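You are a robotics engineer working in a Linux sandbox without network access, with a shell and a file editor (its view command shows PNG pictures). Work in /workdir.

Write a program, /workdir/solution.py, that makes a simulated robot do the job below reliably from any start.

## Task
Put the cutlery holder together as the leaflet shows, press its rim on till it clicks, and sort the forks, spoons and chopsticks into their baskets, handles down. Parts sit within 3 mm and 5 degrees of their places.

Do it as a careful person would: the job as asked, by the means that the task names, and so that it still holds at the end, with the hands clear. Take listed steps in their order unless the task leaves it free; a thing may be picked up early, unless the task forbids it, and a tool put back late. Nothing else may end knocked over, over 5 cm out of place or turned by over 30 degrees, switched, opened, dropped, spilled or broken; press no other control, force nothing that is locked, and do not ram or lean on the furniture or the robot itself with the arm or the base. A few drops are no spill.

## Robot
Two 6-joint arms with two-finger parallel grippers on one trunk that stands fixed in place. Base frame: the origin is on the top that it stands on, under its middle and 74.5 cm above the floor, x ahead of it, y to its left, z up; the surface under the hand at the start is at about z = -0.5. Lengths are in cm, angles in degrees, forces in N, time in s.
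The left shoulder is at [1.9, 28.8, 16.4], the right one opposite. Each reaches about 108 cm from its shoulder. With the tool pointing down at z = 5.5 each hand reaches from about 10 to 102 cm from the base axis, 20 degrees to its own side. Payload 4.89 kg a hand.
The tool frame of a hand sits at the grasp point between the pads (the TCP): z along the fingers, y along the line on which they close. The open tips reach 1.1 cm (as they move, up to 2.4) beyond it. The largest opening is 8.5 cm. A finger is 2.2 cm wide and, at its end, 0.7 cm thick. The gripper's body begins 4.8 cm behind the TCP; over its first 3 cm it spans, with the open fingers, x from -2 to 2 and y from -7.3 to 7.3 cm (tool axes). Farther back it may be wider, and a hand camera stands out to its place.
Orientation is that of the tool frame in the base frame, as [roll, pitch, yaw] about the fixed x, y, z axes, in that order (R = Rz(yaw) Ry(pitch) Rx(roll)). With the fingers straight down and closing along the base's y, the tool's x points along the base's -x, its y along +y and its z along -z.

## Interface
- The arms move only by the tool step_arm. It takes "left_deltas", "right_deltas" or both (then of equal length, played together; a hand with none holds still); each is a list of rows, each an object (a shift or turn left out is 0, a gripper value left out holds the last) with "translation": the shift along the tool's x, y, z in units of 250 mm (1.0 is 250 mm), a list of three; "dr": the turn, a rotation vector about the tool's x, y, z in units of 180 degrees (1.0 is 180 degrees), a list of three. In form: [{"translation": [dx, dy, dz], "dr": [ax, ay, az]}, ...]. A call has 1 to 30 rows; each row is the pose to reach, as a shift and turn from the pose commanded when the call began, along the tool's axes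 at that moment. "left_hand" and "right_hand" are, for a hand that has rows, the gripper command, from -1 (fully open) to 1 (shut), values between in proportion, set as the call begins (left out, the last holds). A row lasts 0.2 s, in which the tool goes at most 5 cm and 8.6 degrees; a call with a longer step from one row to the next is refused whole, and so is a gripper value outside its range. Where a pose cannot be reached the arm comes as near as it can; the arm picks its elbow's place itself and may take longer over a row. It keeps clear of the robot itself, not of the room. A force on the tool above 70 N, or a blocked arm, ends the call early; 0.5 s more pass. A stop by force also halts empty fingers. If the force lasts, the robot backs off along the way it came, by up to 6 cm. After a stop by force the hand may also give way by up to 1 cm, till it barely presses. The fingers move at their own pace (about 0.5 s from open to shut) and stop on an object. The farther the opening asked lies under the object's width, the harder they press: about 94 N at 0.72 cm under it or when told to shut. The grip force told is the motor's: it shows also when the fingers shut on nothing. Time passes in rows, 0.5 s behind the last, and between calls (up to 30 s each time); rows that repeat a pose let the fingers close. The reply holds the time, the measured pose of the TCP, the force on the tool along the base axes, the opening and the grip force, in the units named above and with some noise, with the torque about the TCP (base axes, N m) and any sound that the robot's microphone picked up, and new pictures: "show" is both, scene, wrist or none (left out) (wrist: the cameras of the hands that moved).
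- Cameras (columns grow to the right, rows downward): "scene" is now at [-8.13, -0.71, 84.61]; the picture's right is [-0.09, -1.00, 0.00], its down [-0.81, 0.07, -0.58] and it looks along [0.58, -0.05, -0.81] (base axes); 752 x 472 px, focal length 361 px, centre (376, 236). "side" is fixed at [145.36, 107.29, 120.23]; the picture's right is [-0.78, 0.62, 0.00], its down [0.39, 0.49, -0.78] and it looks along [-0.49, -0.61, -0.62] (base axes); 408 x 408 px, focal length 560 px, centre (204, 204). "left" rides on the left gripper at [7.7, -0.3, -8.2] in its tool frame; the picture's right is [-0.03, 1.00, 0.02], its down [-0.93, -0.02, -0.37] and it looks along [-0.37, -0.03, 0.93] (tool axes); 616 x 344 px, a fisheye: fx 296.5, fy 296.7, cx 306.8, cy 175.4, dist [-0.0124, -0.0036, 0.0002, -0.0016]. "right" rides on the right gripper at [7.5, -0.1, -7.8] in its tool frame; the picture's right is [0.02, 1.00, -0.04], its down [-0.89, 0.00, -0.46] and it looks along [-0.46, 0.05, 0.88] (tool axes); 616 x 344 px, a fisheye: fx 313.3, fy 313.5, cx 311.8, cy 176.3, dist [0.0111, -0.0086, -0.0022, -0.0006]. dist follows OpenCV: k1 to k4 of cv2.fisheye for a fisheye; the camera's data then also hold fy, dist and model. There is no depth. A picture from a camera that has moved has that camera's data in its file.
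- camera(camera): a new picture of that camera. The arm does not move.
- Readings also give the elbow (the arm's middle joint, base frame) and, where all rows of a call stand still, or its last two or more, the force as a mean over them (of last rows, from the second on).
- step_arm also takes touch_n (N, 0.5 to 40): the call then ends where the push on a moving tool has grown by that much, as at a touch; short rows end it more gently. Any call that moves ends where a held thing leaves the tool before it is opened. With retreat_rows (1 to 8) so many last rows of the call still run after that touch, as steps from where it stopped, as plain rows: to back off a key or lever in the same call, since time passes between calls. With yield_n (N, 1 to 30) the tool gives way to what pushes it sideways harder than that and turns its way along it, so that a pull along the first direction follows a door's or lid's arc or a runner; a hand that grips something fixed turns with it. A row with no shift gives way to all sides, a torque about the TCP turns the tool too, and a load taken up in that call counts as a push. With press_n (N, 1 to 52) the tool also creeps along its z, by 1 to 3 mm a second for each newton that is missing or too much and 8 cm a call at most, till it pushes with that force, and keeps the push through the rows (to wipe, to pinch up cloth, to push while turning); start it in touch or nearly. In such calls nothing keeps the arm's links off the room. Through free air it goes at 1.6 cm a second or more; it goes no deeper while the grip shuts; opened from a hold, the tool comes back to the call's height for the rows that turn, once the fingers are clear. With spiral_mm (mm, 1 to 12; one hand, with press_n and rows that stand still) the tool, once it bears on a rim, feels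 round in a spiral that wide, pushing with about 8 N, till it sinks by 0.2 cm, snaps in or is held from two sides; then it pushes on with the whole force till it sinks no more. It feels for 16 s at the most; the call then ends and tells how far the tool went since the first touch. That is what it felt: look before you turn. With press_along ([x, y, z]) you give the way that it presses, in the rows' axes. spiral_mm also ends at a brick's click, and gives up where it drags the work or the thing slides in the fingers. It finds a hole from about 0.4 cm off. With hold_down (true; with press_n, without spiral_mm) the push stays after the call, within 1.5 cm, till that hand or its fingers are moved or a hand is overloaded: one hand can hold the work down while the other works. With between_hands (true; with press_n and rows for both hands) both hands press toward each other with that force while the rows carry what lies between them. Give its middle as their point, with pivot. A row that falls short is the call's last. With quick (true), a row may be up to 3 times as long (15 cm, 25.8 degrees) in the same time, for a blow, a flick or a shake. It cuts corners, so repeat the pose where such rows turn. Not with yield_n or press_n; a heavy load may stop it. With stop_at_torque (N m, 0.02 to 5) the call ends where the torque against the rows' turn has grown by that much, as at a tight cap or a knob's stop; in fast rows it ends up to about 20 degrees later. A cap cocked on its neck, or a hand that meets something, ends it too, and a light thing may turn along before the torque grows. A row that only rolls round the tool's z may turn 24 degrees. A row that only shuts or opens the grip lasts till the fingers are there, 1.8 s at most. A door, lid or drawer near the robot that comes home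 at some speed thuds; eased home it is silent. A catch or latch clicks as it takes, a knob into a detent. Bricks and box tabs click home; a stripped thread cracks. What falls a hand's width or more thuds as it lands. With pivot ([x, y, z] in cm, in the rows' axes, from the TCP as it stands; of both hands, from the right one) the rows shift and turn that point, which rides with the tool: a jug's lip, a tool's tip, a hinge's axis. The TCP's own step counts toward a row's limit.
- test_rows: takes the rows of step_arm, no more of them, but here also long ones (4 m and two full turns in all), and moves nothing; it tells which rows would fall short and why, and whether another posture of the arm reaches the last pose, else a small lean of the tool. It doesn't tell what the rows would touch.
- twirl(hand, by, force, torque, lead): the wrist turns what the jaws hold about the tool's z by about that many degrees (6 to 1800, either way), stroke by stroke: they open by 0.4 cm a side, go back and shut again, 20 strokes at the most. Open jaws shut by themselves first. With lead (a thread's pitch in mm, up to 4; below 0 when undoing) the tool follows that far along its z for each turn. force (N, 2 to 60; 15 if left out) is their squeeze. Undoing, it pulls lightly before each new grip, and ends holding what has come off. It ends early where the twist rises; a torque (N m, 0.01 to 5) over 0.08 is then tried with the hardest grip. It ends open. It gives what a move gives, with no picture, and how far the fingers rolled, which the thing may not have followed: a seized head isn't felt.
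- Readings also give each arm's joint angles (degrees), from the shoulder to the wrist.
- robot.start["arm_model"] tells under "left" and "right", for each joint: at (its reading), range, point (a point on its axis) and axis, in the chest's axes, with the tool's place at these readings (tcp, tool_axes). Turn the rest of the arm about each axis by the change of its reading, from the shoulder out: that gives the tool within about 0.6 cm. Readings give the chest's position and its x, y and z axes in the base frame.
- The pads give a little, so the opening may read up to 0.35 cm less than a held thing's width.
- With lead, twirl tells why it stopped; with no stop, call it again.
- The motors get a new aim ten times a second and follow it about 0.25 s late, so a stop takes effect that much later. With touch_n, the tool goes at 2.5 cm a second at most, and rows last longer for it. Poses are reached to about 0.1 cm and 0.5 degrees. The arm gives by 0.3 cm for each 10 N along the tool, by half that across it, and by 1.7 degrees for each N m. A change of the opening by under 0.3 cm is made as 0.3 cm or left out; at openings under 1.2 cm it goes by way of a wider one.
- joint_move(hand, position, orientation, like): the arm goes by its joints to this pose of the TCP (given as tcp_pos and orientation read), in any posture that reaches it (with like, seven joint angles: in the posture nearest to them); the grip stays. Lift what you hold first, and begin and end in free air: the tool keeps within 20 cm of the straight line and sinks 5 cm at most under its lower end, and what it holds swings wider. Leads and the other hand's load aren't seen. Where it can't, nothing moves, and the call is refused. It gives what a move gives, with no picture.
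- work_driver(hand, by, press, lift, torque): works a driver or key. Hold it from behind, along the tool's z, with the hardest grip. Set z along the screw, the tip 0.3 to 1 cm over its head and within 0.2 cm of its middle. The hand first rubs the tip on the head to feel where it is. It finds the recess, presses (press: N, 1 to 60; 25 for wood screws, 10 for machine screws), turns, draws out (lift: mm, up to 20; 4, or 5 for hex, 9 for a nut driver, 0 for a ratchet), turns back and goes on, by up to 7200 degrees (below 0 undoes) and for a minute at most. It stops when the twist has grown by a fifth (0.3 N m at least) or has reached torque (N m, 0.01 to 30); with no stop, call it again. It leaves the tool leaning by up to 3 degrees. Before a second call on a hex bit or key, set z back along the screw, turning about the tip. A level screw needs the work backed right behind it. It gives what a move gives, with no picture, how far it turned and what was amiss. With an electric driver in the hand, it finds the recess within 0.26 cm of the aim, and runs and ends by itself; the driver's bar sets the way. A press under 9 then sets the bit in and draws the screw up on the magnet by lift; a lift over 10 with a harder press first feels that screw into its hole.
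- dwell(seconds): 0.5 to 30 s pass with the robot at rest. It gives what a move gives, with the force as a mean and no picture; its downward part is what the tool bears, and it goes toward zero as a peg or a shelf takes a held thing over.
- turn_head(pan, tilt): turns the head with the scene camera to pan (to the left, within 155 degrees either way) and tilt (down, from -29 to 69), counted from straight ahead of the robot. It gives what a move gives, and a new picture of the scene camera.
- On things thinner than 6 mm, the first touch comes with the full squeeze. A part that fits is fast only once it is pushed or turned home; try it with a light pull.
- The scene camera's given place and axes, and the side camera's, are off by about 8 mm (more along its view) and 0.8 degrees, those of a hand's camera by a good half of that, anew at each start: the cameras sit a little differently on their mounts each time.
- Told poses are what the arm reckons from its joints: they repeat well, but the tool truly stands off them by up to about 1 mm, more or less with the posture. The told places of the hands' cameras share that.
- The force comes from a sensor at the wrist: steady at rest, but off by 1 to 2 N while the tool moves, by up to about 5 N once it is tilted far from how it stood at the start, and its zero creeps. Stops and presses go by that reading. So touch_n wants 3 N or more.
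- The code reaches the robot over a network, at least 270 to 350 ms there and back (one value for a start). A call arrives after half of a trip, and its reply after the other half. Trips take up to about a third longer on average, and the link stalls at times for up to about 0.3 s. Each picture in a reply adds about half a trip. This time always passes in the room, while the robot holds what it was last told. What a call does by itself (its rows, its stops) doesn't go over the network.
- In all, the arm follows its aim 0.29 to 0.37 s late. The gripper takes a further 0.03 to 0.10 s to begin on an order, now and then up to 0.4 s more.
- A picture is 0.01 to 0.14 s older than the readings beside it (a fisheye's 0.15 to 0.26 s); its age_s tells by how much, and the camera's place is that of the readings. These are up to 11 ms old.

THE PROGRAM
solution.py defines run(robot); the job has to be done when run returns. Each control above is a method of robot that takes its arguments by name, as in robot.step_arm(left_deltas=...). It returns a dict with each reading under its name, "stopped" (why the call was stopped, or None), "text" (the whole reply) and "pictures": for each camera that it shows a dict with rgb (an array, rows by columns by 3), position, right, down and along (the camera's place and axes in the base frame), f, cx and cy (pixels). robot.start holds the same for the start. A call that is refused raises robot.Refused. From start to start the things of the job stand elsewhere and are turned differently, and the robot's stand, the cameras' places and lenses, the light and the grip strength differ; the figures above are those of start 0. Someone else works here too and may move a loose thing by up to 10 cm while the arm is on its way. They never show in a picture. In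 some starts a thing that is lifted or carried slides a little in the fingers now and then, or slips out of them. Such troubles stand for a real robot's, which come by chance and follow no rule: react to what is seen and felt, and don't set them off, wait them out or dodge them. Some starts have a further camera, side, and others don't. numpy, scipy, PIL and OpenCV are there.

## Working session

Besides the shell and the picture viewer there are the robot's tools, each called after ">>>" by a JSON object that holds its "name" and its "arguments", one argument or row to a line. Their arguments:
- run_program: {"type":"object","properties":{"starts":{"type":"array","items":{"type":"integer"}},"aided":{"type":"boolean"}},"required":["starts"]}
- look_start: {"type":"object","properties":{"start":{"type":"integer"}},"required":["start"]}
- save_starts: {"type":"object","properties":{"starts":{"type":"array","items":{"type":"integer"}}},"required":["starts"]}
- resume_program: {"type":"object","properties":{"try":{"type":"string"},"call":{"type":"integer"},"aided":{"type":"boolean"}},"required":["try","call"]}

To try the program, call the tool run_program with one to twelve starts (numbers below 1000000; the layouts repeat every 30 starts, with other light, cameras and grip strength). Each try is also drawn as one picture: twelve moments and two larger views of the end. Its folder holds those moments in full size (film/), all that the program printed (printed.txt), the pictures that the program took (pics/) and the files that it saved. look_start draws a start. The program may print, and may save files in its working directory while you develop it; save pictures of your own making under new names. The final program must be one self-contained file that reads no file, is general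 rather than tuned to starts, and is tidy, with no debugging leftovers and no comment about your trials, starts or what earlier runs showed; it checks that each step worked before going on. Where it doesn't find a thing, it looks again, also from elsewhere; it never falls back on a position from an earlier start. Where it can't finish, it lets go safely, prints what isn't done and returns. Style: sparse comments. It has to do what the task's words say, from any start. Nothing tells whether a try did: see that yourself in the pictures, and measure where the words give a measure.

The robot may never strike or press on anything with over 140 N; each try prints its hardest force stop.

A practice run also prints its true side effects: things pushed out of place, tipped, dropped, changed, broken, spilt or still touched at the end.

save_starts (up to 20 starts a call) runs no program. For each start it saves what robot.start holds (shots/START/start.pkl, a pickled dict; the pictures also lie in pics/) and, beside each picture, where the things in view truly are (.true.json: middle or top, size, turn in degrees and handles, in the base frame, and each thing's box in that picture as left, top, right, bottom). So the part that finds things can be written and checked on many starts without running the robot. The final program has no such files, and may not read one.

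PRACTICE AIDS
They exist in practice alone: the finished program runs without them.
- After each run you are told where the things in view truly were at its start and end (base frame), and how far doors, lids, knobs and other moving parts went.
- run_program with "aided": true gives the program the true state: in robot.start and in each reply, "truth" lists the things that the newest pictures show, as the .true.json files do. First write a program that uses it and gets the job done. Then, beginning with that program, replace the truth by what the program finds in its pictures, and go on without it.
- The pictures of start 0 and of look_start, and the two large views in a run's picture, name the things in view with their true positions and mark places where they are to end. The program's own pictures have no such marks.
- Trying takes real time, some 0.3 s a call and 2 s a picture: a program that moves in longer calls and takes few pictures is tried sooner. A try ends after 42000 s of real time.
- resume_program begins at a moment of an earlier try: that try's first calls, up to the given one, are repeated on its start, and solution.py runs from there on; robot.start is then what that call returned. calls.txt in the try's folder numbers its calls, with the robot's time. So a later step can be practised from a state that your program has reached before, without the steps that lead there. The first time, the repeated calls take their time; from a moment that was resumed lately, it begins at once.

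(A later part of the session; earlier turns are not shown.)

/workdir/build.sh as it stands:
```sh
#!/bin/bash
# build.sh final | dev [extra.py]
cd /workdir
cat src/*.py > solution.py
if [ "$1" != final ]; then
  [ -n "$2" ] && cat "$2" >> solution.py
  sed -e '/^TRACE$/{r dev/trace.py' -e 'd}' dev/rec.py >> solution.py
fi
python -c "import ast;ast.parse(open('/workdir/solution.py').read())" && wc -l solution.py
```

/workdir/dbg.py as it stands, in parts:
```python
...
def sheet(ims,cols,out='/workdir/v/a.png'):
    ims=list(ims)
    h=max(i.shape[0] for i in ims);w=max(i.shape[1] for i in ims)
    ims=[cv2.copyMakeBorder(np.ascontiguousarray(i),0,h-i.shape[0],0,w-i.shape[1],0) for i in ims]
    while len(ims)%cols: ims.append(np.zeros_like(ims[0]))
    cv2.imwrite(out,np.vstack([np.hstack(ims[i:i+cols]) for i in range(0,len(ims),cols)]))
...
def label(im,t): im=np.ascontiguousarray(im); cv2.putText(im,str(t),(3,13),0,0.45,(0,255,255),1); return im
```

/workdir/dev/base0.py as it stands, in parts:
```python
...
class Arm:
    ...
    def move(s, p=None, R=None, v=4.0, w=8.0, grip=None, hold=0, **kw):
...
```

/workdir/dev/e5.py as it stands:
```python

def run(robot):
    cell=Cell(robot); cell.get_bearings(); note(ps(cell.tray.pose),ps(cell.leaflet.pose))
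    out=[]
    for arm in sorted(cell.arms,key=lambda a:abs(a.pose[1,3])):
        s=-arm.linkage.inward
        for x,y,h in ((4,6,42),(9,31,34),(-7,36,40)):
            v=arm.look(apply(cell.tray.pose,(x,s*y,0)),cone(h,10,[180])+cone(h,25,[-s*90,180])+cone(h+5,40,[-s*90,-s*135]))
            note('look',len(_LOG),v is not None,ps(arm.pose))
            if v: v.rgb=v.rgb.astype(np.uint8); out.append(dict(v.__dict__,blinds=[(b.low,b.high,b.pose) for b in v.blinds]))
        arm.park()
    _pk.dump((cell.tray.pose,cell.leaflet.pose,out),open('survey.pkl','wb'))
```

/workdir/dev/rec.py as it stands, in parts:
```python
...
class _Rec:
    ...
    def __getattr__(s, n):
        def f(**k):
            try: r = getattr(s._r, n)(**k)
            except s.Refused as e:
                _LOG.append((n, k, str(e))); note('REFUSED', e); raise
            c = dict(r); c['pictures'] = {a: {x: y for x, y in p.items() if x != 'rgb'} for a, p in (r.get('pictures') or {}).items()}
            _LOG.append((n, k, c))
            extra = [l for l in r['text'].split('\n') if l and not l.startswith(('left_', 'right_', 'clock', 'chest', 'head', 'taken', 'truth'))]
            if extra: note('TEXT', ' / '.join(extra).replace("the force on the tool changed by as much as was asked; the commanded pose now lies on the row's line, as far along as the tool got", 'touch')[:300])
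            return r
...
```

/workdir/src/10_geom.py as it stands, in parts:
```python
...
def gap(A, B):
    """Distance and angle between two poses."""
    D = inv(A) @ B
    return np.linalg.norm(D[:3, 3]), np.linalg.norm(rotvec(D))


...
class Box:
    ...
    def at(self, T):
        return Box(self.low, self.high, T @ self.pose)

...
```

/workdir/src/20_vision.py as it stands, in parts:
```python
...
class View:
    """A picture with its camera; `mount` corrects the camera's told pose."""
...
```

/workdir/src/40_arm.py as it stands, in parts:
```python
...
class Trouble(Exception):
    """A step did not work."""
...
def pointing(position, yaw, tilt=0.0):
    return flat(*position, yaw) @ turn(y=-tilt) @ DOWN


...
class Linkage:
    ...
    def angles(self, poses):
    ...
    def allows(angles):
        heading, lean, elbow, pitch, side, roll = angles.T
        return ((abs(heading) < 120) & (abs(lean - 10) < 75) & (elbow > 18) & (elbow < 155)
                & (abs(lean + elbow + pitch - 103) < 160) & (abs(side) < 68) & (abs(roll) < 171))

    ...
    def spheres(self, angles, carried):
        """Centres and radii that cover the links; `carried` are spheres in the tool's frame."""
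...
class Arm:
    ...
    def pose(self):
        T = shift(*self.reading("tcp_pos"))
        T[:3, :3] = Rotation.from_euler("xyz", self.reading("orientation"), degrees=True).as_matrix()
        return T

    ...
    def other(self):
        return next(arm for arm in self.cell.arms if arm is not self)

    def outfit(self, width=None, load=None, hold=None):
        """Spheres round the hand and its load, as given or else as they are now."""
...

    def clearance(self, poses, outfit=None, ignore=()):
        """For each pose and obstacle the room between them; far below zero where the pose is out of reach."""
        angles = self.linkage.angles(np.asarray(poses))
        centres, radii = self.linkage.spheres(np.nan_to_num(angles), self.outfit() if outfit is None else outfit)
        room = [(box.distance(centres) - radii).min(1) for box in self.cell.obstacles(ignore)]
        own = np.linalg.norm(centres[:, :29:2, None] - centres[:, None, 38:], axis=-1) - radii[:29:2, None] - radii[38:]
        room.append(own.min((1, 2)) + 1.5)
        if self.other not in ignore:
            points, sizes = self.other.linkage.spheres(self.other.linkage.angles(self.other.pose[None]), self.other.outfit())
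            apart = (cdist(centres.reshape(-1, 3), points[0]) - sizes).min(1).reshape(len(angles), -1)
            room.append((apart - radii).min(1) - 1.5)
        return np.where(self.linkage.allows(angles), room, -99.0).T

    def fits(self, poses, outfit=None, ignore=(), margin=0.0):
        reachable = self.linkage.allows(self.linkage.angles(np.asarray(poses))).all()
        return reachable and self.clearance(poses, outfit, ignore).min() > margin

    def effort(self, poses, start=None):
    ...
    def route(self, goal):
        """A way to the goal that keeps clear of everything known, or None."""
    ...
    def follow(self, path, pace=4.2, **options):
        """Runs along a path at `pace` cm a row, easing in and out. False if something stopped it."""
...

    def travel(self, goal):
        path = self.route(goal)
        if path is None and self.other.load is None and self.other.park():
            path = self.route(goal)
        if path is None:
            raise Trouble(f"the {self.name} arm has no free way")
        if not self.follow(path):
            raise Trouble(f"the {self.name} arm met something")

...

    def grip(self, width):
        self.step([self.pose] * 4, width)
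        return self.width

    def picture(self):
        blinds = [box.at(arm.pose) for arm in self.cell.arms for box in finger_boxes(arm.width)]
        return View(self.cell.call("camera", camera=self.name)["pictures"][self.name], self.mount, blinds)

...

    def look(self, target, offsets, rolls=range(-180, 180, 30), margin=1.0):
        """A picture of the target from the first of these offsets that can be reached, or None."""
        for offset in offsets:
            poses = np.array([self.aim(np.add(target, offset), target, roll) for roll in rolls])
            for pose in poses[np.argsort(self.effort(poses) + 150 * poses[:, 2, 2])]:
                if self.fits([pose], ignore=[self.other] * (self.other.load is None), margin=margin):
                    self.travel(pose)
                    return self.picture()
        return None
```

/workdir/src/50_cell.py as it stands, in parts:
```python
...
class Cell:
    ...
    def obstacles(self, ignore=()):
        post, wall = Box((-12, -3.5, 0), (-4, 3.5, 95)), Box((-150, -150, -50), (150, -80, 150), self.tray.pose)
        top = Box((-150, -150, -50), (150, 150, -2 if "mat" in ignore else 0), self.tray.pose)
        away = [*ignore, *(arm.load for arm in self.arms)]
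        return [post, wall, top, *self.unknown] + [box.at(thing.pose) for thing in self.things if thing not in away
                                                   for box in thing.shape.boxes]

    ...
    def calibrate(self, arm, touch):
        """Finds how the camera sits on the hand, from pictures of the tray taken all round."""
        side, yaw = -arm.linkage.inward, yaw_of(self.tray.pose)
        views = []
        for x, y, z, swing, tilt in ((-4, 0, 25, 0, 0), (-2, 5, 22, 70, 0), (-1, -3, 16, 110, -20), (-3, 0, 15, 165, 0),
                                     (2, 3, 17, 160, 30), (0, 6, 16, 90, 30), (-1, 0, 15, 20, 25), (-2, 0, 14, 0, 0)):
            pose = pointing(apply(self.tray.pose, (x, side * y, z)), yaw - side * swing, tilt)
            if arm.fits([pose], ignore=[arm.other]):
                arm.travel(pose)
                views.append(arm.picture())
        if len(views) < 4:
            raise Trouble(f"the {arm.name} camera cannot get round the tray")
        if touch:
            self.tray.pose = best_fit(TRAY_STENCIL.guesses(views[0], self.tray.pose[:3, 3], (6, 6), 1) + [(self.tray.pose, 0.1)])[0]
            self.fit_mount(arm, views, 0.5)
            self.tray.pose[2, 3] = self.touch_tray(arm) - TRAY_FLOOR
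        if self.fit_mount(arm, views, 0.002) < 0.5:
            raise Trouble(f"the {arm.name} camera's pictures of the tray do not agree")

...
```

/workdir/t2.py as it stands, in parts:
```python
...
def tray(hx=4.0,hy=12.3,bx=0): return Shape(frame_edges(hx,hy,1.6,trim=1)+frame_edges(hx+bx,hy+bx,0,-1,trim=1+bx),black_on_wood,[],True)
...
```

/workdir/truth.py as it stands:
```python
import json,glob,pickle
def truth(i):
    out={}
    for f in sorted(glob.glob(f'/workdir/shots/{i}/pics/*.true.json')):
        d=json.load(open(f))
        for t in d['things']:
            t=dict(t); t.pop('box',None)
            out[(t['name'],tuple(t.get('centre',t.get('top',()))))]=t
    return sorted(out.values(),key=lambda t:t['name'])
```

>>> {"name": "run_program", "arguments": {
  "starts": [0,19],
  "aided": true
}}

```text
start 0: the program ran to its end; ended at 114 s after 59 calls; force stops 0; side effects: none; picture: runs/011_start0/film.png
truly, at the start (base frame, cm): steel sleeve middle [66.1, -1.9, 4.5], turned -92.0 degrees; green chopstick basket middle [36.3, 36.1, 5.5], turned 89.0 degrees; red chopstick middle [52.1, -33.2, 1.4], turned -88.0 degrees; red chopstick middle [48.1, -32.8, 1.4], turned -77.0 degrees; red chopstick middle [46.2, 30.0, 1.4], turned 88.0 degrees; red chopstick middle [42.7, 29.2, 1.4], turned -90.0 degrees; blue spoon basket middle [41.0, -26.0, 5.5], turned 106.0 degrees; cream spoon middle [62.8, -34.8, 0.9], turned -11.0 degrees; cream spoon middle [66.6, -22.2, 0.9], turned 20.0 degrees; cream spoon middle [57.9, 19.3, 0.9], turned -175.0 degrees; cream spoon middle [60.0, 29.7, 0.9], turned 4.0 degrees; red fork basket middle [37.8, -45.1, 5.3], turned 112.0 degrees; cream fork middle [65.9, -41.5, 0.9], turned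 -1.0 degrees; cream fork middle [62.6, -29.8, 0.9], turned 0.0 degrees; cream fork middle [60.5, 23.1, 0.9], turned 175.0 degrees; cream fork middle [56.6, 39.4, 0.9], turned 136.0 degrees
truly, at the end (base frame, cm): steel sleeve middle [66.1, -1.9, 4.5], turned -92.0 degrees; green chopstick basket middle [36.3, 36.1, 5.5], turned 89.0 degrees; red chopstick middle [52.1, -33.2, 1.4], turned -88.0 degrees; red chopstick middle [48.1, -32.8, 1.4], turned -77.0 degrees; red chopstick middle [46.2, 30.0, 1.4], turned 88.0 degrees; red chopstick middle [42.7, 29.2, 1.4], turned -90.0 degrees; blue spoon basket middle [41.0, -26.0, 5.5], turned 106.0 degrees; cream spoon middle [62.8, -34.8, 0.9], turned -11.0 degrees; cream spoon middle [66.6, -22.2, 0.9], turned 20.0 degrees; cream spoon middle [57.9, 19.3, 0.9], turned -175.0 degrees; cream spoon middle [60.0, 29.7, 0.9], turned 4.0 degrees; red fork basket middle [37.8, -45.1, 5.3], turned 112.0 degrees; cream fork middle [65.9, -41.5, 0.9], turned -1.0 degrees; cream fork middle [62.6, -29.8, 0.9], turned 0.0 degrees; cream fork middle [60.5, 23.1, 0.9], turned 175.0 degrees; cream fork middle [56.6, 39.4, 0.9], turned 136.0 degrees
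real 93 s, cpu 2 s

start 19: the program ran to its end; ended at 9 s after 5 calls; force stops 0; side effects: none; picture: runs/011_start19/film.png
truly, at the start (base frame, cm): steel sleeve middle [58.6, 12.4, 4.7], turned 88.0 degrees; green chopstick basket middle [29.1, -16.9, 5.7], turned -94.0 degrees; red chopstick middle [41.6, -20.5, 1.6], turned 85.0 degrees; red chopstick middle [37.1, -20.1, 1.3], turned -107.0 degrees; red chopstick middle [39.7, 42.8, 1.6], turned -84.0 degrees; red chopstick middle [36.2, 42.1, 1.6], turned -89.0 degrees; blue spoon basket middle [30.2, 34.6, 5.7], turned -79.0 degrees; cream spoon middle [51.9, -24.0, 1.1], turned 1.0 degrees; cream spoon middle [53.2, -11.7, 1.1], turned -173.0 degrees; cream spoon middle [53.4, 30.5, 1.1], turned -1.0 degrees; cream spoon middle [52.4, 42.5, 1.1], turned -161.0 degrees; red fork basket middle [24.8, -34.0, 5.3], turned 102.0 degrees; cream fork middle [52.8, -31.2, 1.1], turned 23.0 degrees; cream fork middle [52.4, -19.1, 1.1], turned 5.0 degrees; cream fork middle [53.0, 35.9, 1.1], turned 15.0 degrees; cream fork middle [49.5, 54.3, 1.1], turned 154.0 degrees
truly, at the end (base frame, cm): steel sleeve middle [58.6, 12.4, 4.7], turned 88.0 degrees; green chopstick basket middle [29.1, -16.9, 5.7], turned -94.0 degrees; red chopstick middle [41.6, -20.5, 1.6], turned 85.0 degrees; red chopstick middle [37.1, -20.1, 1.3], turned -107.0 degrees; red chopstick middle [39.7, 42.8, 1.6], turned -84.0 degrees; red chopstick middle [36.2, 42.1, 1.6], turned -89.0 degrees; blue spoon basket middle [30.2, 34.6, 5.7], turned -79.0 degrees; cream spoon middle [51.9, -24.0, 1.1], turned 1.0 degrees; cream spoon middle [53.2, -11.7, 1.1], turned -173.0 degrees; cream spoon middle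 [53.4, 30.5, 1.1], turned -1.0 degrees; cream spoon middle [52.4, 42.5, 1.1], turned -161.0 degrees; red fork basket middle [24.8, -34.0, 5.3], turned 102.0 degrees; cream fork middle [52.8, -31.2, 1.1], turned 23.0 degrees; cream fork middle [52.4, -19.1, 1.1], turned 5.0 degrees; cream fork middle [53.0, 35.9, 1.1], turned 15.0 degrees; cream fork middle [49.5, 54.3, 1.1], turned 154.0 degrees
Traceback (most recent call last):
  File "solution.py", line 867, in run
    try: _run(_Rec(robot))
         ~~~~^^^^^^^^^^^^^
  File "solution.py", line 815, in run
    cell=Cell(robot); cell.get_bearings(); note(ps(cell.tray.pose),ps(cell.leaflet.pose))
                      ~~~~~~~~~~~~~~~~~^^
  File "solution.py", line 723, in get_bearings
    self.calibrate(first, touch=True)
    ~~~~~~~~~~~~~~^^^^^^^^^^^^^^^^^^^
  File "solution.py", line 754, in calibrate
    arm.travel(pose)
    ~~~~~~~~~~^^^^^^
  File "solution.py", line 637, in travel
    raise Trouble(f"the {self.name} arm has no free way")
<run_path>.Trouble: the right arm has no free way
real 8 s, cpu 0 s
```

```bash
cd /workdir; tail -n 30 runs/01[12]*/notes.txt
```

```text
==> runs/011_start0/notes.txt <==
#23  fit_mount (left,(View,View,View,View,View,View),0.00) -> 0.88
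#24 TEXT left joints allow a turn about the tool's z of: [320.0, -20.0]
#26 TEXT left joints allow a turn about the tool's z of: [340.0, -10.0]
#27  measure_leaflet (left) -> None
#28 TEXT left joints allow a turn about the tool's z of: [250.0, -100.0]
#29 TEXT left joints allow a turn about the tool's z of: [160.0, -180.0]
#30 TEXT right joints allow a turn about the tool's z of: [140.0, -200.0]
#32 TEXT right joints allow a turn about the tool's z of: [220.0, -120.0]
#34 TEXT right joints allow a turn about the tool's z of: [240.0, -100.0]
#36 TEXT right joints allow a turn about the tool's z of: [310.0, -30.0]
#38 TEXT right joints allow a turn about the tool's z of: [320.0, -20.0]
#40 TEXT right joints allow a turn about the tool's z of: [250.0, -90.0]
#42 TEXT right joints allow a turn about the tool's z of: [170.0, -180.0]
#44 TEXT right joints allow a turn about the tool's z of: [150.0, -200.0]
#45  fit_mount (right,(View,View,View,View,View,View),0.00) -> 0.94
#45 [50.13 -1.43  0.27][0. 0. 5.] [33.97 -3.84 -0.53][0.  0.  4.6]
#46 TEXT right joints allow a turn about the tool's z of: [130.0, -210.0]
#47 look 47 True [51.64 -9.07 31.92][ -41.1 -156.5   -9.8]
#48 TEXT right joints allow a turn about the tool's z of: [170.0, -170.0]
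#49 look 49 True [ 60.89 -31.98  24.23][  -1.4 -162.3    4.1]
#50 TEXT right joints allow a turn about the tool's z of: [180.0, -160.0]
#51 look 51 True [ 44.27 -38.35  30.08][  -1.5 -162.2    3.8]
#52 TEXT right joints allow a turn about the tool's z of: [180.0, -160.0]
#53 TEXT left joints allow a turn about the tool's z of: [250.0, -100.0]
#54 look 54 True [49.5   8.57 31.73][  82.8 -145.8   22. ]
#55 TEXT left joints allow a turn about the tool's z of: [190.0, -150.0]
#56 look 56 True [55.39 32.86 23.96][  44.1 -161.6   10.4]
#57 TEXT left joints allow a turn about the tool's z of: [160.0, -180.0]
#58 look 58 True [38.8 34.4 30.1][   2.5 -168.    -1.5]
#59 TEXT left joints allow a turn about the tool's z of: [160.0, -180.0]

==> runs/011_start19/notes.txt <==
#1 TEXT right joints allow a turn about the tool's z of: [130.0, -220.0]
#3 TEXT right joints allow a turn about the tool's z of: [200.0, -140.0]
#5 TEXT left joints allow a turn about the tool's z of: [170.0, -170.0]
#5 Traceback (most recent call last):
  File "solution.py", line 867, in run
    try: _run(_Rec(robot))
         ~~~~^^^^^^^^^^^^^
  File "solution.py", line 815, in run
    cell=Cell(robot); cell.get_bearings(); note(ps(cell.tray.pose),ps(cell.leaflet.pose))
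                      ~~~~~~~~~~~~~~~~~^^
  File "solution.py", line 723, in get_bearings
    self.calibrate(first, touch=True)
    ~~~~~~~~~~~~~~^^^^^^^^^^^^^^^^^^^
  File "solution.py", line 754, in calibrate
    arm.travel(pose)
    ~~~~~~~~~~^^^^^^
  File "solution.py", line 637, in travel
    raise Trouble(f"the {self.name} arm has no free way")
<run_path>.Trouble: the right arm has no free way
```

```bash
cd /workdir && python - <<'E'
s=open('src/40_arm.py').read()
s=s.replace('''    def clearance(self, poses, outfit=None, ignore=()):
        """For each pose and obstacle the room between them; far below zero where the pose is out of reach."""''','''    def clearance(self, poses, outfit=None, ignore=(), partner=None):
        """For each pose and obstacle the room between them; `partner` is a pose to assume for the other arm."""''')
s=s.replace('''            points, sizes = self.other.linkage.spheres(self.other.linkage.angles(self.other.pose[None]), self.other.outfit())
''','''            partner = self.other.pose if partner is None else partner
            points, sizes = self.other.linkage.spheres(self.other.linkage.angles(partner[None]), self.other.outfit())
''')
s=s.replace('''    def fits(self, poses, outfit=None, ignore=(), margin=0.0):
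        reachable = self.linkage.allows(self.linkage.angles(np.asarray(poses))).all()
        return reachable and self.clearance(poses, outfit, ignore).min() > margin
''','''    def fits(self, poses, outfit=None, ignore=(), partner=None, margin=0.0):
        reachable = self.linkage.allows(self.linkage.angles(np.asarray(poses))).all()
        return reachable and self.clearance(poses, outfit, ignore, partner).min() > margin
''')
a=s.index('    def travel(self'); b=s.index('    def grip(self')
s=s[:a]+'''    def reach(self, goal, ask_way=True):
        """Goes to the goal if there is a free way, for which the other arm may have to move."""
        path = self.route(goal)
        if path is None and ask_way and self.fits([goal], ignore=[self.other], margin=-0.3) and self.other.park(goal):
            path = self.route(goal)
        if path is not None and not self.follow(path):
            raise Trouble(f"the {self.name} arm met something")
        return path is not None

    def travel(self, goal):
        if not self.reach(goal):
            raise Trouble(f"the {self.name} arm has no free way")

    def park(self, partner=None):
        for x, y, z in ((46, 40, 36), (38, 32, 42), (32, 27, 50), (34, 20, 58), (40, 52, 36)):
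            goal = pointing((x, -self.linkage.inward * y, z), 0)
            if self.fits([goal], partner=partner) and (gap(self.pose, goal)[0] < 1 or self.reach(goal, ask_way=False)):
                return True
        return False

'''+s[b:]
s=s.replace('''                if self.fits([pose], ignore=[self.other] * (self.other.load is None), margin=margin):
                    self.travel(pose)
                    return self.picture()''','''                if self.fits([pose], ignore=[self.other], margin=margin) and self.reach(pose, self.other.load is None):
                    return self.picture()''').replace("margin=1.0):","margin=0.0):")
open('src/40_arm.py','w').write(s)
s=open('src/50_cell.py').read()
s=s.replace('''            if arm.fits([pose], ignore=[arm.other]):
                arm.travel(pose)
''','''            if arm.reach(pose):
''')
s=s.replace('''        post, wall = Box((-12, -3.5, 0), (-4, 3.5, 95)), Box((-150, -150, -50), (150, -80, 150), self.tray.pose)
        top = Box((-150, -150, -50), (150, 150, -2 if "mat" in ignore else 0), self.tray.pose)
        away = [*ignore, *(arm.load for arm in self.arms)]
        return [post, wall, top, *self.unknown] + [box.at(thing.pose) for thing in self.things if thing not in away
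                                                   for box in thing.shape.boxes]''','''        post, behind = Box((-12, -3.5, 0), (-4, 3.5, 95)), Box((-150, -150, -50), (-32, 150, 150))
        wall = Box((-150, -150, -50), (150, -82, 150), self.tray.pose)
        top = Box((-150, -150, -50), (150, 150, -2 if "mat" in ignore else 0), self.tray.pose)
        away = [*ignore, *(arm.load for arm in self.arms)]
        boxes = [box.at(thing.pose) for thing in self.things if thing not in away for box in thing.shape.boxes]
        return [post, behind, wall, top, *self.unknown, *boxes]''')
s=s.replace("(-2, 0, 14, 0, 0))","(-2, 0, 15, 0, 0))").replace("(-3, 0, 15, 165, 0)","(-3, 0, 16, 155, 0)").replace("(2, 3, 17, 160, 30)","(2, 3, 17, 150, 30)")
open('src/50_cell.py','w').write(s)
s=open('dev/rec.py').read()
s=s.replace("('left_', 'right_',","('left', 'right',")
open('dev/rec.py','w').write(s)
E
./build.sh dev dev/e5.py
```

```text
872 solution.py
```

>>> {"name": "run_program", "arguments": {
  "starts": [49,33,37,59,39,32,43,56],
  "aided": true
}}

```text
start 49: the program ran to its end; ended at 92 s after 43 calls; force stops 0; side effects: none; picture: runs/012_start49/film.png
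truly, at the start (base frame, cm): steel sleeve middle [58.6, 12.4, 4.7], turned 88.0 degrees; green chopstick basket middle [29.1, -16.9, 5.7], turned -94.0 degrees; red chopstick middle [41.6, -20.5, 1.6], turned 85.0 degrees; red chopstick middle [37.1, -20.1, 1.3], turned -107.0 degrees; red chopstick middle [39.7, 42.8, 1.6], turned -84.0 degrees; red chopstick middle [36.2, 42.1, 1.6], turned -89.0 degrees; blue spoon basket middle [30.2, 34.6, 5.7], turned -79.0 degrees; cream spoon middle [51.9, -24.0, 1.1], turned 1.0 degrees; cream spoon middle [53.2, -11.7, 1.1], turned -173.0 degrees; cream spoon middle [53.4, 30.5, 1.1], turned -1.0 degrees; cream spoon middle [52.4, 42.6, 1.1], turned -161.0 degrees; red fork basket middle [24.7, -34.0, 5.3], turned 102.0 degrees; cream fork middle [52.8, -31.2, 1.1], turned 23.0 degrees; cream fork middle [52.4, -19.1, 1.1], turned 5.0 degrees; cream fork middle [53.0, 35.9, 1.1], turned 15.0 degrees; cream fork middle [49.5, 54.3, 1.1], turned 154.0 degrees
truly, at the end (base frame, cm): steel sleeve middle [58.6, 12.4, 4.7], turned 88.0 degrees; green chopstick basket middle [29.1, -16.9, 5.7], turned -94.0 degrees; red chopstick middle [41.6, -20.5, 1.6], turned 85.0 degrees; red chopstick middle [37.1, -20.1, 1.3], turned -107.0 degrees; red chopstick middle [39.7, 42.8, 1.6], turned -84.0 degrees; red chopstick middle [36.2, 42.1, 1.6], turned -89.0 degrees; blue spoon basket middle [30.2, 34.6, 5.7], turned -79.0 degrees; cream spoon middle [51.9, -24.0, 1.1], turned 1.0 degrees; cream spoon middle [53.2, -11.7, 1.1], turned -173.0 degrees; cream spoon middle [53.4, 30.5, 1.1], turned -1.0 degrees; cream spoon middle [52.4, 42.6, 1.1], turned -161.0 degrees; red fork basket middle [24.7, -34.0, 5.3], turned 102.0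 degrees; cream fork middle [52.8, -31.2, 1.1], turned 23.0 degrees; cream fork middle [52.4, -19.1, 1.1], turned 5.0 degrees; cream fork middle [53.0, 35.9, 1.1], turned 15.0 degrees; cream fork middle [49.5, 54.3, 1.1], turned 154.0 degrees
real 78 s, cpu 2 s

start 33: the program ran to its end; ended at 117 s after 55 calls; force stops 0; side effects: none; picture: runs/012_start33/film.png
truly, at the start (base frame, cm): steel sleeve middle [60.2, 18.5, 4.9], turned -85.0 degrees; green chopstick basket middle [46.8, 57.3, 5.9], turned 105.0 degrees; red chopstick middle [49.4, -15.5, 1.7], turned 92.0 degrees; red chopstick middle [46.0, -16.7, 1.7], turned -82.0 degrees; red chopstick middle [42.7, 46.5, 1.7], turned 105.0 degrees; red chopstick middle [38.4, 45.6, 1.7], turned 103.0 degrees; blue spoon basket middle [39.4, -13.7, 5.9], turned 126.0 degrees; cream spoon middle [60.5, -18.0, 1.2], turned -5.0 degrees; cream spoon middle [61.5, -7.8, 1.2], turned 168.0 degrees; cream spoon middle [54.1, 33.4, 1.2], turned 1.0 degrees; cream spoon middle [52.1, 47.3, 1.2], turned -6.0 degrees; red fork basket middle [38.1, -35.3, 5.4], turned -61.0 degrees; cream fork middle [64.8, -23.1, 1.2], turned -13.0 degrees; cream fork middle [62.5, -12.7, 1.2], turned -3.0 degrees; cream fork middle [55.1, 42.4, 1.2], turned 5.0 degrees; cream fork middle [55.7, 58.5, 1.0], turned 82.0 degrees
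truly, at the end (base frame, cm): steel sleeve middle [60.2, 18.5, 4.9], turned -85.0 degrees; green chopstick basket middle [46.8, 57.3, 5.9], turned 105.0 degrees; red chopstick middle [49.4, -15.5, 1.7], turned 92.0 degrees; red chopstick middle [46.0, -16.7, 1.7], turned -82.0 degrees; red chopstick middle [42.7, 46.5, 1.7], turned 105.0 degrees; red chopstick middle [38.4, 45.6, 1.7], turned 103.0 degrees; blue spoon basket middle [39.4, -13.7, 5.9], turned 126.0 degrees; cream spoon middle [60.5, -18.0, 1.2], turned -5.0 degrees; cream spoon middle [61.5, -7.8, 1.2], turned 168.0 degrees; cream spoon middle [54.1, 33.4, 1.2], turned 1.0 degrees; cream spoon middle [52.1, 47.3, 1.2], turned -6.0 degrees; red fork basket middle [38.1, -35.3, 5.4], turned -61.0 degrees; cream fork middle [64.8, -23.1, 1.2], turned -13.0 degrees; cream fork middle [62.5, -12.7, 1.2], turned -3.0 degrees; cream fork middle [55.1, 42.4, 1.2], turned 5.0 degrees; cream fork middle [55.7, 58.5, 1.0], turned 82.0 degrees
real 100 s, cpu 3 s

start 37: the program ran to its end; ended at 114 s after 56 calls; force stops 0; side effects: none; picture: runs/012_start37/film.png
truly, at the start (base frame, cm): steel sleeve middle [61.4, 4.4, 4.8], turned -97.0 degrees; green chopstick basket middle [34.4, -15.8, 5.8], turned -105.0 degrees; red chopstick middle [44.3, -22.9, 1.7], turned -94.0 degrees; red chopstick middle [40.5, -22.0, 1.7], turned -86.0 degrees; red chopstick middle [48.5, 40.0, 1.7], turned -80.0 degrees; red chopstick middle [44.4, 40.4, 1.4], turned -75.0 degrees; blue spoon basket middle [38.6, 44.2, 5.8], turned -75.0 degrees; cream spoon middle [55.2, -28.4, 1.2], turned 12.0 degrees; cream spoon middle [54.7, -15.3, 1.2], turned -24.0 degrees; cream spoon middle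 [61.7, 26.3, 1.2], turned -20.0 degrees; cream spoon middle [59.0, 40.9, 1.2], turned -157.0 degrees; red fork basket middle [48.4, -41.8, 5.0], turned 176.0 degrees; cream fork middle [54.2, -32.7, 1.2], turned 3.0 degrees; cream fork middle [57.4, -21.5, 1.2], turned 169.0 degrees; cream fork middle [59.8, 34.0, 1.2], turned -6.0 degrees; cream fork middle [59.2, 47.4, 1.2], turned -153.0 degrees
truly, at the end (base frame, cm): steel sleeve middle [61.4, 4.4, 4.8], turned -97.0 degrees; green chopstick basket middle [34.4, -15.8, 5.8], turned -105.0 degrees; red chopstick middle [44.3, -22.9, 1.7], turned -94.0 degrees; red chopstick middle [40.5, -22.0, 1.7], turned -86.0 degrees; red chopstick middle [48.5, 40.0, 1.7], turned -80.0 degrees; red chopstick middle [44.4, 40.4, 1.4], turned -75.0 degrees; blue spoon basket middle [38.6, 44.2, 5.8], turned -75.0 degrees; cream spoon middle [55.2, -28.4, 1.2], turned 12.0 degrees; cream spoon middle [54.7, -15.3, 1.2], turned -24.0 degrees; cream spoon middle [61.7, 26.3, 1.2], turned -20.0 degrees; cream spoon middle [59.0, 40.9, 1.2], turned -157.0 degrees; red fork basket middle [48.4, -41.8, 5.0], turned 176.0 degrees; cream fork middle [54.2, -32.7, 1.2], turned 3.0 degrees; cream fork middle [57.4, -21.5, 1.2], turned 169.0 degrees; cream fork middle [59.8, 34.0, 1.2], turned -6.0 degrees; cream fork middle [59.2, 47.4, 1.2], turned -153.0 degrees
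real 100 s, cpu 2 s

start 59: the program ran to its end; ended at 112 s after 56 calls; force stops 0; side effects: none; picture: runs/012_start59/film.png
truly, at the start (base frame, cm): steel sleeve middle [60.5, -9.9, 4.3], turned -102.0 degrees; green chopstick basket middle [36.9, 28.1, 5.3], turned 162.0 degrees; red chopstick middle [41.5, -41.0, 1.2], turned -99.0 degrees; red chopstick middle [37.6, -40.7, 1.2], turned 83.0 degrees; red chopstick middle [46.6, 21.3, 1.2], turned -86.0 degrees; red chopstick middle [43.1, 21.8, 1.2], turned 85.0 degrees; blue spoon basket middle [31.6, -35.8, 5.3], turned -175.0 degrees; cream spoon middle [54.8, -44.4, 0.7], turned 173.0 degrees; cream spoon middle [54.5, -33.5, 0.7], turned -13.0 degrees; cream spoon middle [59.7, 7.6, 0.7], turned -10.0 degrees; cream spoon middle [56.3, 20.0, 0.7], turned -177.0 degrees; red fork basket middle [29.8, -57.3, 4.9], turned 16.0 degrees; cream fork middle [54.2, -49.8, 0.7], turned 168.0 degrees; cream fork middle [52.4, -39.8, 0.7], turned 2.0 degrees; cream fork middle [56.9, 12.0, 0.7], turned -3.0 degrees; cream fork middle [57.6, 33.6, 0.4], turned -123.0 degrees
truly, at the end (base frame, cm): steel sleeve middle [60.5, -9.9, 4.3], turned -102.0 degrees; green chopstick basket middle [36.9, 28.1, 5.3], turned 162.0 degrees; red chopstick middle [41.5, -41.0, 1.2], turned -99.0 degrees; red chopstick middle [37.6, -40.7, 1.2], turned 83.0 degrees; red chopstick middle [46.6, 21.3, 1.2], turned -86.0 degrees; red chopstick middle [43.1, 21.8, 1.2], turned 85.0 degrees; blue spoon basket middle [31.6, -35.8, 5.3], turned -175.0 degrees; cream spoon middle [54.8, -44.4, 0.7], turned 173.0 degrees; cream spoon middle [54.5, -33.5, 0.7], turned -13.0 degrees; cream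 spoon middle [59.7, 7.6, 0.7], turned -10.0 degrees; cream spoon middle [56.3, 20.0, 0.7], turned -177.0 degrees; red fork basket middle [29.8, -57.3, 4.9], turned 16.0 degrees; cream fork middle [54.2, -49.8, 0.7], turned 168.0 degrees; cream fork middle [52.4, -39.8, 0.7], turned 2.0 degrees; cream fork middle [56.9, 12.0, 0.7], turned -3.0 degrees; cream fork middle [57.6, 33.6, 0.4], turned -123.0 degrees
real 95 s, cpu 2 s

start 39: the program ran to its end; ended at 106 s after 54 calls; force stops 0; side effects: none; picture: runs/012_start39/film.png
truly, at the start (base frame, cm): steel sleeve middle [57.8, -4.4, 4.2], turned -82.0 degrees; green chopstick basket middle [31.8, -32.6, 5.2], turned -76.0 degrees; red chopstick middle [40.5, -37.8, 1.1], turned 89.0 degrees; red chopstick middle [36.6, -37.9, 1.1], turned -103.0 degrees; red chopstick middle [42.3, 24.9, 1.1], turned 96.0 degrees; red chopstick middle [38.2, 25.2, 1.1], turned -88.0 degrees; blue spoon basket middle [32.2, 27.9, 5.2], turned 111.0 degrees; cream spoon middle [50.3, -42.4, 0.6], turned -173.0 degrees; cream spoon middle [52.9, -29.7, 0.6], turned 10.0 degrees; cream spoon middle [53.2, 11.5, 0.6], turned -176.0 degrees; cream spoon middle [52.4, 24.5, 0.6], turned 4.0 degrees; red fork basket middle [24.7, -48.7, 5.0], turned 106.0 degrees; cream fork middle [50.2, -47.8, 0.6], turned -163.0 degrees; cream fork middle [52.1, -35.8, 0.6], turned -12.0 degrees; cream fork middle [53.5, 16.8, 0.6], turned -3.0 degrees; cream fork middle [51.7, 29.3, 0.6], turned -178.0 degrees
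truly, at the end (base frame, cm): steel sleeve middle [57.8, -4.4, 4.2], turned -82.0 degrees; green chopstick basket middle [31.8, -32.6, 5.2], turned -76.0 degrees; red chopstick middle [40.5, -37.8, 1.1], turned 89.0 degrees; red chopstick middle [36.6, -37.9, 1.1], turned -103.0 degrees; red chopstick middle [42.3, 24.9, 1.1], turned 96.0 degrees; red chopstick middle [38.2, 25.2, 1.1], turned -88.0 degrees; blue spoon basket middle [32.2, 27.9, 5.2], turned 111.0 degrees; cream spoon middle [50.3, -42.4, 0.6], turned -173.0 degrees; cream spoon middle [52.9, -29.7, 0.6], turned 10.0 degrees; cream spoon middle [53.2, 11.5, 0.6], turned -176.0 degrees; cream spoon middle [52.4, 24.5, 0.6], turned 4.0 degrees; red fork basket middle [24.7, -48.7, 5.0], turned 106.0 degrees; cream fork middle [50.2, -47.8, 0.6], turned -163.0 degrees; cream fork middle [52.1, -35.8, 0.6], turned -12.0 degrees; cream fork middle [53.5, 16.8, 0.6], turned -3.0 degrees; cream fork middle [51.7, 29.3, 0.6], turned -178.0 degrees
real 93 s, cpu 2 s

start 32: the program ran to its end; ended at 111 s after 59 calls; force stops 0; side effects: none; picture: runs/012_start32/film.png
truly, at the start (base frame, cm): steel sleeve middle [61.4, -1.8, 4.6], turned -77.0 degrees; green chopstick basket middle [39.6, -41.0, 5.6], turned -174.0 degrees; red chopstick middle [48.9, -34.2, 1.5], turned -96.0 degrees; red chopstick middle [45.4, -35.1, 1.5], turned 93.0 degrees; red chopstick middle [42.0, 28.6, 1.5], turned 98.0 degrees; red chopstick middle [38.2, 27.6, 1.5], turned 96.0 degrees; blue spoon basket middle [38.4, -30.1, 5.6], turned 97.0 degrees; cream spoon middle [62.0, -36.0, 1.0], turned -163.0 degrees; cream spoon middle [60.9, -26.9, 1.0], turned 3.0 degrees; cream spoon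 middle [54.8, 16.2, 1.0], turned 163.0 degrees; cream spoon middle [53.0, 28.8, 1.0], turned 8.0 degrees; red fork basket middle [30.4, 28.7, 5.6], turned 121.0 degrees; cream fork middle [59.2, -42.5, 1.0], turned 16.0 degrees; cream fork middle [60.3, -32.5, 1.0], turned 12.0 degrees; cream fork middle [55.0, 21.6, 1.0], turned 164.0 degrees; cream fork middle [50.3, 44.0, 0.7], turned -93.0 degrees
truly, at the end (base frame, cm): steel sleeve middle [61.4, -1.8, 4.6], turned -77.0 degrees; green chopstick basket middle [39.6, -41.0, 5.6], turned -174.0 degrees; red chopstick middle [48.9, -34.2, 1.5], turned -96.0 degrees; red chopstick middle [45.4, -35.1, 1.5], turned 93.0 degrees; red chopstick middle [42.0, 28.6, 1.5], turned 98.0 degrees; red chopstick middle [38.2, 27.6, 1.5], turned 96.0 degrees; blue spoon basket middle [38.4, -30.1, 5.6], turned 97.0 degrees; cream spoon middle [62.0, -36.0, 1.0], turned -163.0 degrees; cream spoon middle [60.9, -26.9, 1.0], turned 3.0 degrees; cream spoon middle [54.8, 16.2, 1.0], turned 163.0 degrees; cream spoon middle [53.0, 28.8, 1.0], turned 8.0 degrees; red fork basket middle [30.4, 28.7, 5.6], turned 121.0 degrees; cream fork middle [59.2, -42.5, 1.0], turned 16.0 degrees; cream fork middle [60.3, -32.5, 1.0], turned 12.0 degrees; cream fork middle [55.0, 21.6, 1.0], turned 164.0 degrees; cream fork middle [50.3, 44.0, 0.7], turned -93.0 degrees
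real 97 s, cpu 2 s

start 43: the program ran to its end; ended at 122 s after 60 calls; force stops 0; side effects: none; picture: runs/012_start43/film.png
truly, at the start (base frame, cm): steel sleeve middle [69.8, 10.5, 4.5], turned -92.0 degrees; green chopstick basket middle [41.2, -36.1, 5.2], turned -74.0 degrees; red chopstick middle [53.0, -20.3, 1.4], turned -81.0 degrees; red chopstick middle [48.2, -19.9, 1.4], turned -84.0 degrees; red chopstick middle [54.5, 42.8, 1.4], turned 94.0 degrees; red chopstick middle [50.7, 42.9, 1.4], turned 94.0 degrees; blue spoon basket middle [44.5, 37.7, 5.5], turned -120.0 degrees; cream spoon middle [64.2, -25.0, 0.9], turned 1.0 degrees; cream spoon middle [62.0, -12.1, 0.9], turned 168.0 degrees; cream spoon middle [63.9, 30.9, 0.9], turned -179.0 degrees; cream spoon middle [65.7, 42.6, 0.9], turned 5.0 degrees; red fork basket middle [54.2, -38.7, 5.1], turned -50.0 degrees; cream fork middle [64.5, -30.6, 0.9], turned -160.0 degrees; cream fork middle [63.7, -19.6, 0.9], turned 0.0 degrees; cream fork middle [64.9, 35.7, 0.9], turned -11.0 degrees; cream fork middle [62.8, 55.3, 0.7], turned -47.0 degrees
truly, at the end (base frame, cm): steel sleeve middle [69.8, 10.5, 4.5], turned -92.0 degrees; green chopstick basket middle [41.2, -36.1, 5.2], turned -74.0 degrees; red chopstick middle [53.0, -20.3, 1.4], turned -81.0 degrees; red chopstick middle [48.2, -19.9, 1.4], turned -84.0 degrees; red chopstick middle [54.5, 42.8, 1.4], turned 94.0 degrees; red chopstick middle [50.7, 42.9, 1.4], turned 94.0 degrees; blue spoon basket middle [44.5, 37.7, 5.5], turned -120.0 degrees; cream spoon middle [64.2, -25.0, 0.9], turned 1.0 degrees; cream spoon middle [62.0, -12.1, 0.9], turned 168.0 degrees; cream spoon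 middle [63.9, 30.9, 0.9], turned -179.0 degrees; cream spoon middle [65.7, 42.6, 0.9], turned 5.0 degrees; red fork basket middle [54.2, -38.7, 5.1], turned -50.0 degrees; cream fork middle [64.5, -30.6, 0.9], turned -160.0 degrees; cream fork middle [63.7, -19.6, 0.9], turned 0.0 degrees; cream fork middle [64.9, 35.7, 0.9], turned -11.0 degrees; cream fork middle [62.8, 55.3, 0.7], turned -47.0 degrees
real 103 s, cpu 2 s

start 56: the program ran to its end; ended at 120 s after 60 calls; force stops 0; side effects: none; picture: runs/012_start56/film.png
truly, at the start (base frame, cm): steel sleeve middle [69.2, -8.5, 4.8], turned 78.0 degrees; green chopstick basket middle [38.2, -31.3, 5.8], turned -68.0 degrees; red chopstick middle [48.6, -34.9, 1.7], turned 93.0 degrees; red chopstick middle [44.7, -34.9, 1.7], turned 96.0 degrees; red chopstick middle [53.6, 27.9, 1.7], turned -97.0 degrees; red chopstick middle [49.4, 27.8, 1.7], turned -94.0 degrees; blue spoon basket middle [38.8, -43.9, 5.8], turned -41.0 degrees; cream spoon middle [59.1, -40.0, 1.2], turned 10.0 degrees; cream spoon middle [58.8, -27.9, 1.2], turned 148.0 degrees; cream spoon middle [66.2, 13.5, 1.2], turned -154.0 degrees; cream spoon middle [64.3, 36.9, 1.2], turned -4.0 degrees; red fork basket middle [43.3, 21.0, 5.8], turned -4.0 degrees; cream fork middle [59.5, -46.6, 1.2], turned -7.0 degrees; cream fork middle [59.7, -34.9, 1.2], turned -179.0 degrees; cream fork middle [65.6, 19.0, 1.2], turned 18.0 degrees; cream fork middle [67.1, 26.8, 1.2], turned -171.0 degrees
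truly, at the end (base frame, cm): steel sleeve middle [69.2, -8.5, 4.8], turned 78.0 degrees; green chopstick basket middle [38.2, -31.3, 5.8], turned -68.0 degrees; red chopstick middle [48.6, -34.9, 1.7], turned 93.0 degrees; red chopstick middle [44.7, -34.9, 1.7], turned 96.0 degrees; red chopstick middle [53.6, 27.9, 1.7], turned -97.0 degrees; red chopstick middle [49.4, 27.8, 1.7], turned -94.0 degrees; blue spoon basket middle [38.8, -43.9, 5.8], turned -41.0 degrees; cream spoon middle [59.1, -40.0, 1.2], turned 10.0 degrees; cream spoon middle [58.8, -27.9, 1.2], turned 148.0 degrees; cream spoon middle [66.2, 13.5, 1.2], turned -154.0 degrees; cream spoon middle [64.3, 36.9, 1.2], turned -4.0 degrees; red fork basket middle [43.3, 21.0, 5.8], turned -4.0 degrees; cream fork middle [59.5, -46.6, 1.2], turned -7.0 degrees; cream fork middle [59.7, -34.9, 1.2], turned -179.0 degrees; cream fork middle [65.6, 19.0, 1.2], turned 18.0 degrees; cream fork middle [67.1, 26.8, 1.2], turned -171.0 degrees
real 103 s, cpu 2 s
```

```bash
cd /workdir; for d in runs/012*; do echo $d; grep -v -e True -e TEXT -e measure_leaflet $d/notes.txt | sed 's/View,/V/g' | tr '\n' ' '; echo; done
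```

```text
runs/012_start32
#16  fit_mount (left,(VVVVVView),0.50) -> 0.88 #23  touch_tray (left) -> 0.91 #23  fit_mount (left,(VVVVVView),0.00) -> 0.87 #45  fit_mount (right,(VVVVVView),0.00) -> 0.90 #45 [46.18 -3.02  0.3 ][0.  0.  6.7] [30.5  -8.61 -0.5 ][0.  0.  8.7] 
runs/012_start33
#17  fit_mount (right,(VVVVVView),0.50) -> 0.92 #24  touch_tray (right) -> 1.24 #24  fit_mount (right,(VVVVVView),0.00) -> 0.92 #41  fit_mount (left,(VVVVVView),0.00) -> 0.92 #41 [46.71 15.41  0.63][0.  0.  7.1] [30.46 13.04 -0.16][0.  0.  6.5] 
runs/012_start37
#16  fit_mount (right,(VVVVVView),0.50) -> 0.87 #23  touch_tray (right) -> 1.17 #23  fit_mount (right,(VVVVVView),0.00) -> 0.87 #42  fit_mount (left,(VVVVVView),0.00) -> 0.93 #42 [47.01  8.76  0.56][ 0.   0.  -3.8] [30.7  15.55 -0.23][ 0.   0.  -1.8] 
runs/012_start39
#17  fit_mount (left,(VVVVVView),0.50) -> 0.92 #24  touch_tray (left) -> 0.67 #24  fit_mount (left,(VVVVVView),0.00) -> 0.91 #41  fit_mount (right,(VVVVVView),0.00) -> 0.92 #41 [42.17 -6.44  0.06][ 0.   0.  -1.3] [26.1  -9.37 -0.74][ 0.   0.  -1.1] 
runs/012_start43
#17  fit_mount (right,(VVVVVView),0.50) -> 0.91 #24  touch_tray (right) -> 0.94 #24  fit_mount (right,(VVVVVView),0.00) -> 0.91 #46  fit_mount (left,(VVVVVView),0.00) -> 0.87 #46 [54.19 11.07  0.18][ 0.   0.  -1.8] [37.14 12.27 -0.62][ 0.   0.  -3.6] 
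runs/012_start49
#8  fit_mount (right,(VVVView),0.50) -> 0.92 #15  touch_tray (right) -> 1.14 #15  fit_mount (right,(VVVView),0.00) -> 0.92 #30  fit_mount (left,(VVVVView),0.00) -> 0.88 #30 [41.23 10.94  0.54][0.  0.  1.3] [26.04 10.22 -0.26][0.  0.  0.7] 
runs/012_start56
#17  fit_mount (right,(VVVVVView),0.50) -> 0.89 #24  touch_tray (right) -> 1.19 #24  fit_mount (right,(VVVVVView),0.00) -> 0.89 #46  fit_mount (left,(VVVVVView),0.00) -> 0.92 #46 [51.63 -3.88  0.44][ 0.   0.  -4.7] [34.52 -4.78 -0.36][ 0.   0.  -1.3] 
runs/012_start59
#16  fit_mount (left,(VVVVVView),0.50) -> 0.86 #23  touch_tray (left) -> 0.68 #23  fit_mount (left,(VVVVVView),0.00) -> 0.85 #42  fit_mount (right,(VVVVVView),0.00) -> 0.86 #42 [44.71 -9.72  0.07][ 0.  0. -5.] [28.6  -8.59 -0.73][ 0.   0.  -5.5] 
```

```bash
cd /workdir && sed -i 's/views, 0.002) < 0.5/views, 0.0) < 0.5/' src/50_cell.py && cat >> dbg.py <<'E'
def loadsurvey(d):
    tray,leaf,out=pickle.load(open(d+'/survey.pkl','rb')); V=[]
    for o in out:
        v=View.__new__(View); v.__dict__=o; v.rgb=v.rgb.astype(np.float32); v.blinds=[Box(*b) for b in o['blinds']]; V.append(v)
    return tray,leaf,V
SURV=sorted(os.path.dirname(f) for f in glob.glob('/workdir/runs/*/survey.pkl'))
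def startof(d): return int(d.rstrip('/').split('start')[-1])
from truth import truth
E
cat > tt.py <<'E'
from dbg import *
ims=[]
for k,d in enumerate(SURV):
    tray,leaf,V=loadsurvey(d); print(d,len(V))
    ims.append(label(V[k%len(V)].rgb.astype(np.uint8)[:,:,::-1],startof(d)))
sheet(ims,3)
E
python tt.py
```

```text
/workdir/runs/011_start0 6
/workdir/runs/012_start32 6
/workdir/runs/012_start33 6
/workdir/runs/012_start37 6
/workdir/runs/012_start39 6
/workdir/runs/012_start43 6
/workdir/runs/012_start49 6
/workdir/runs/012_start56 6
/workdir/runs/012_start59 6
```

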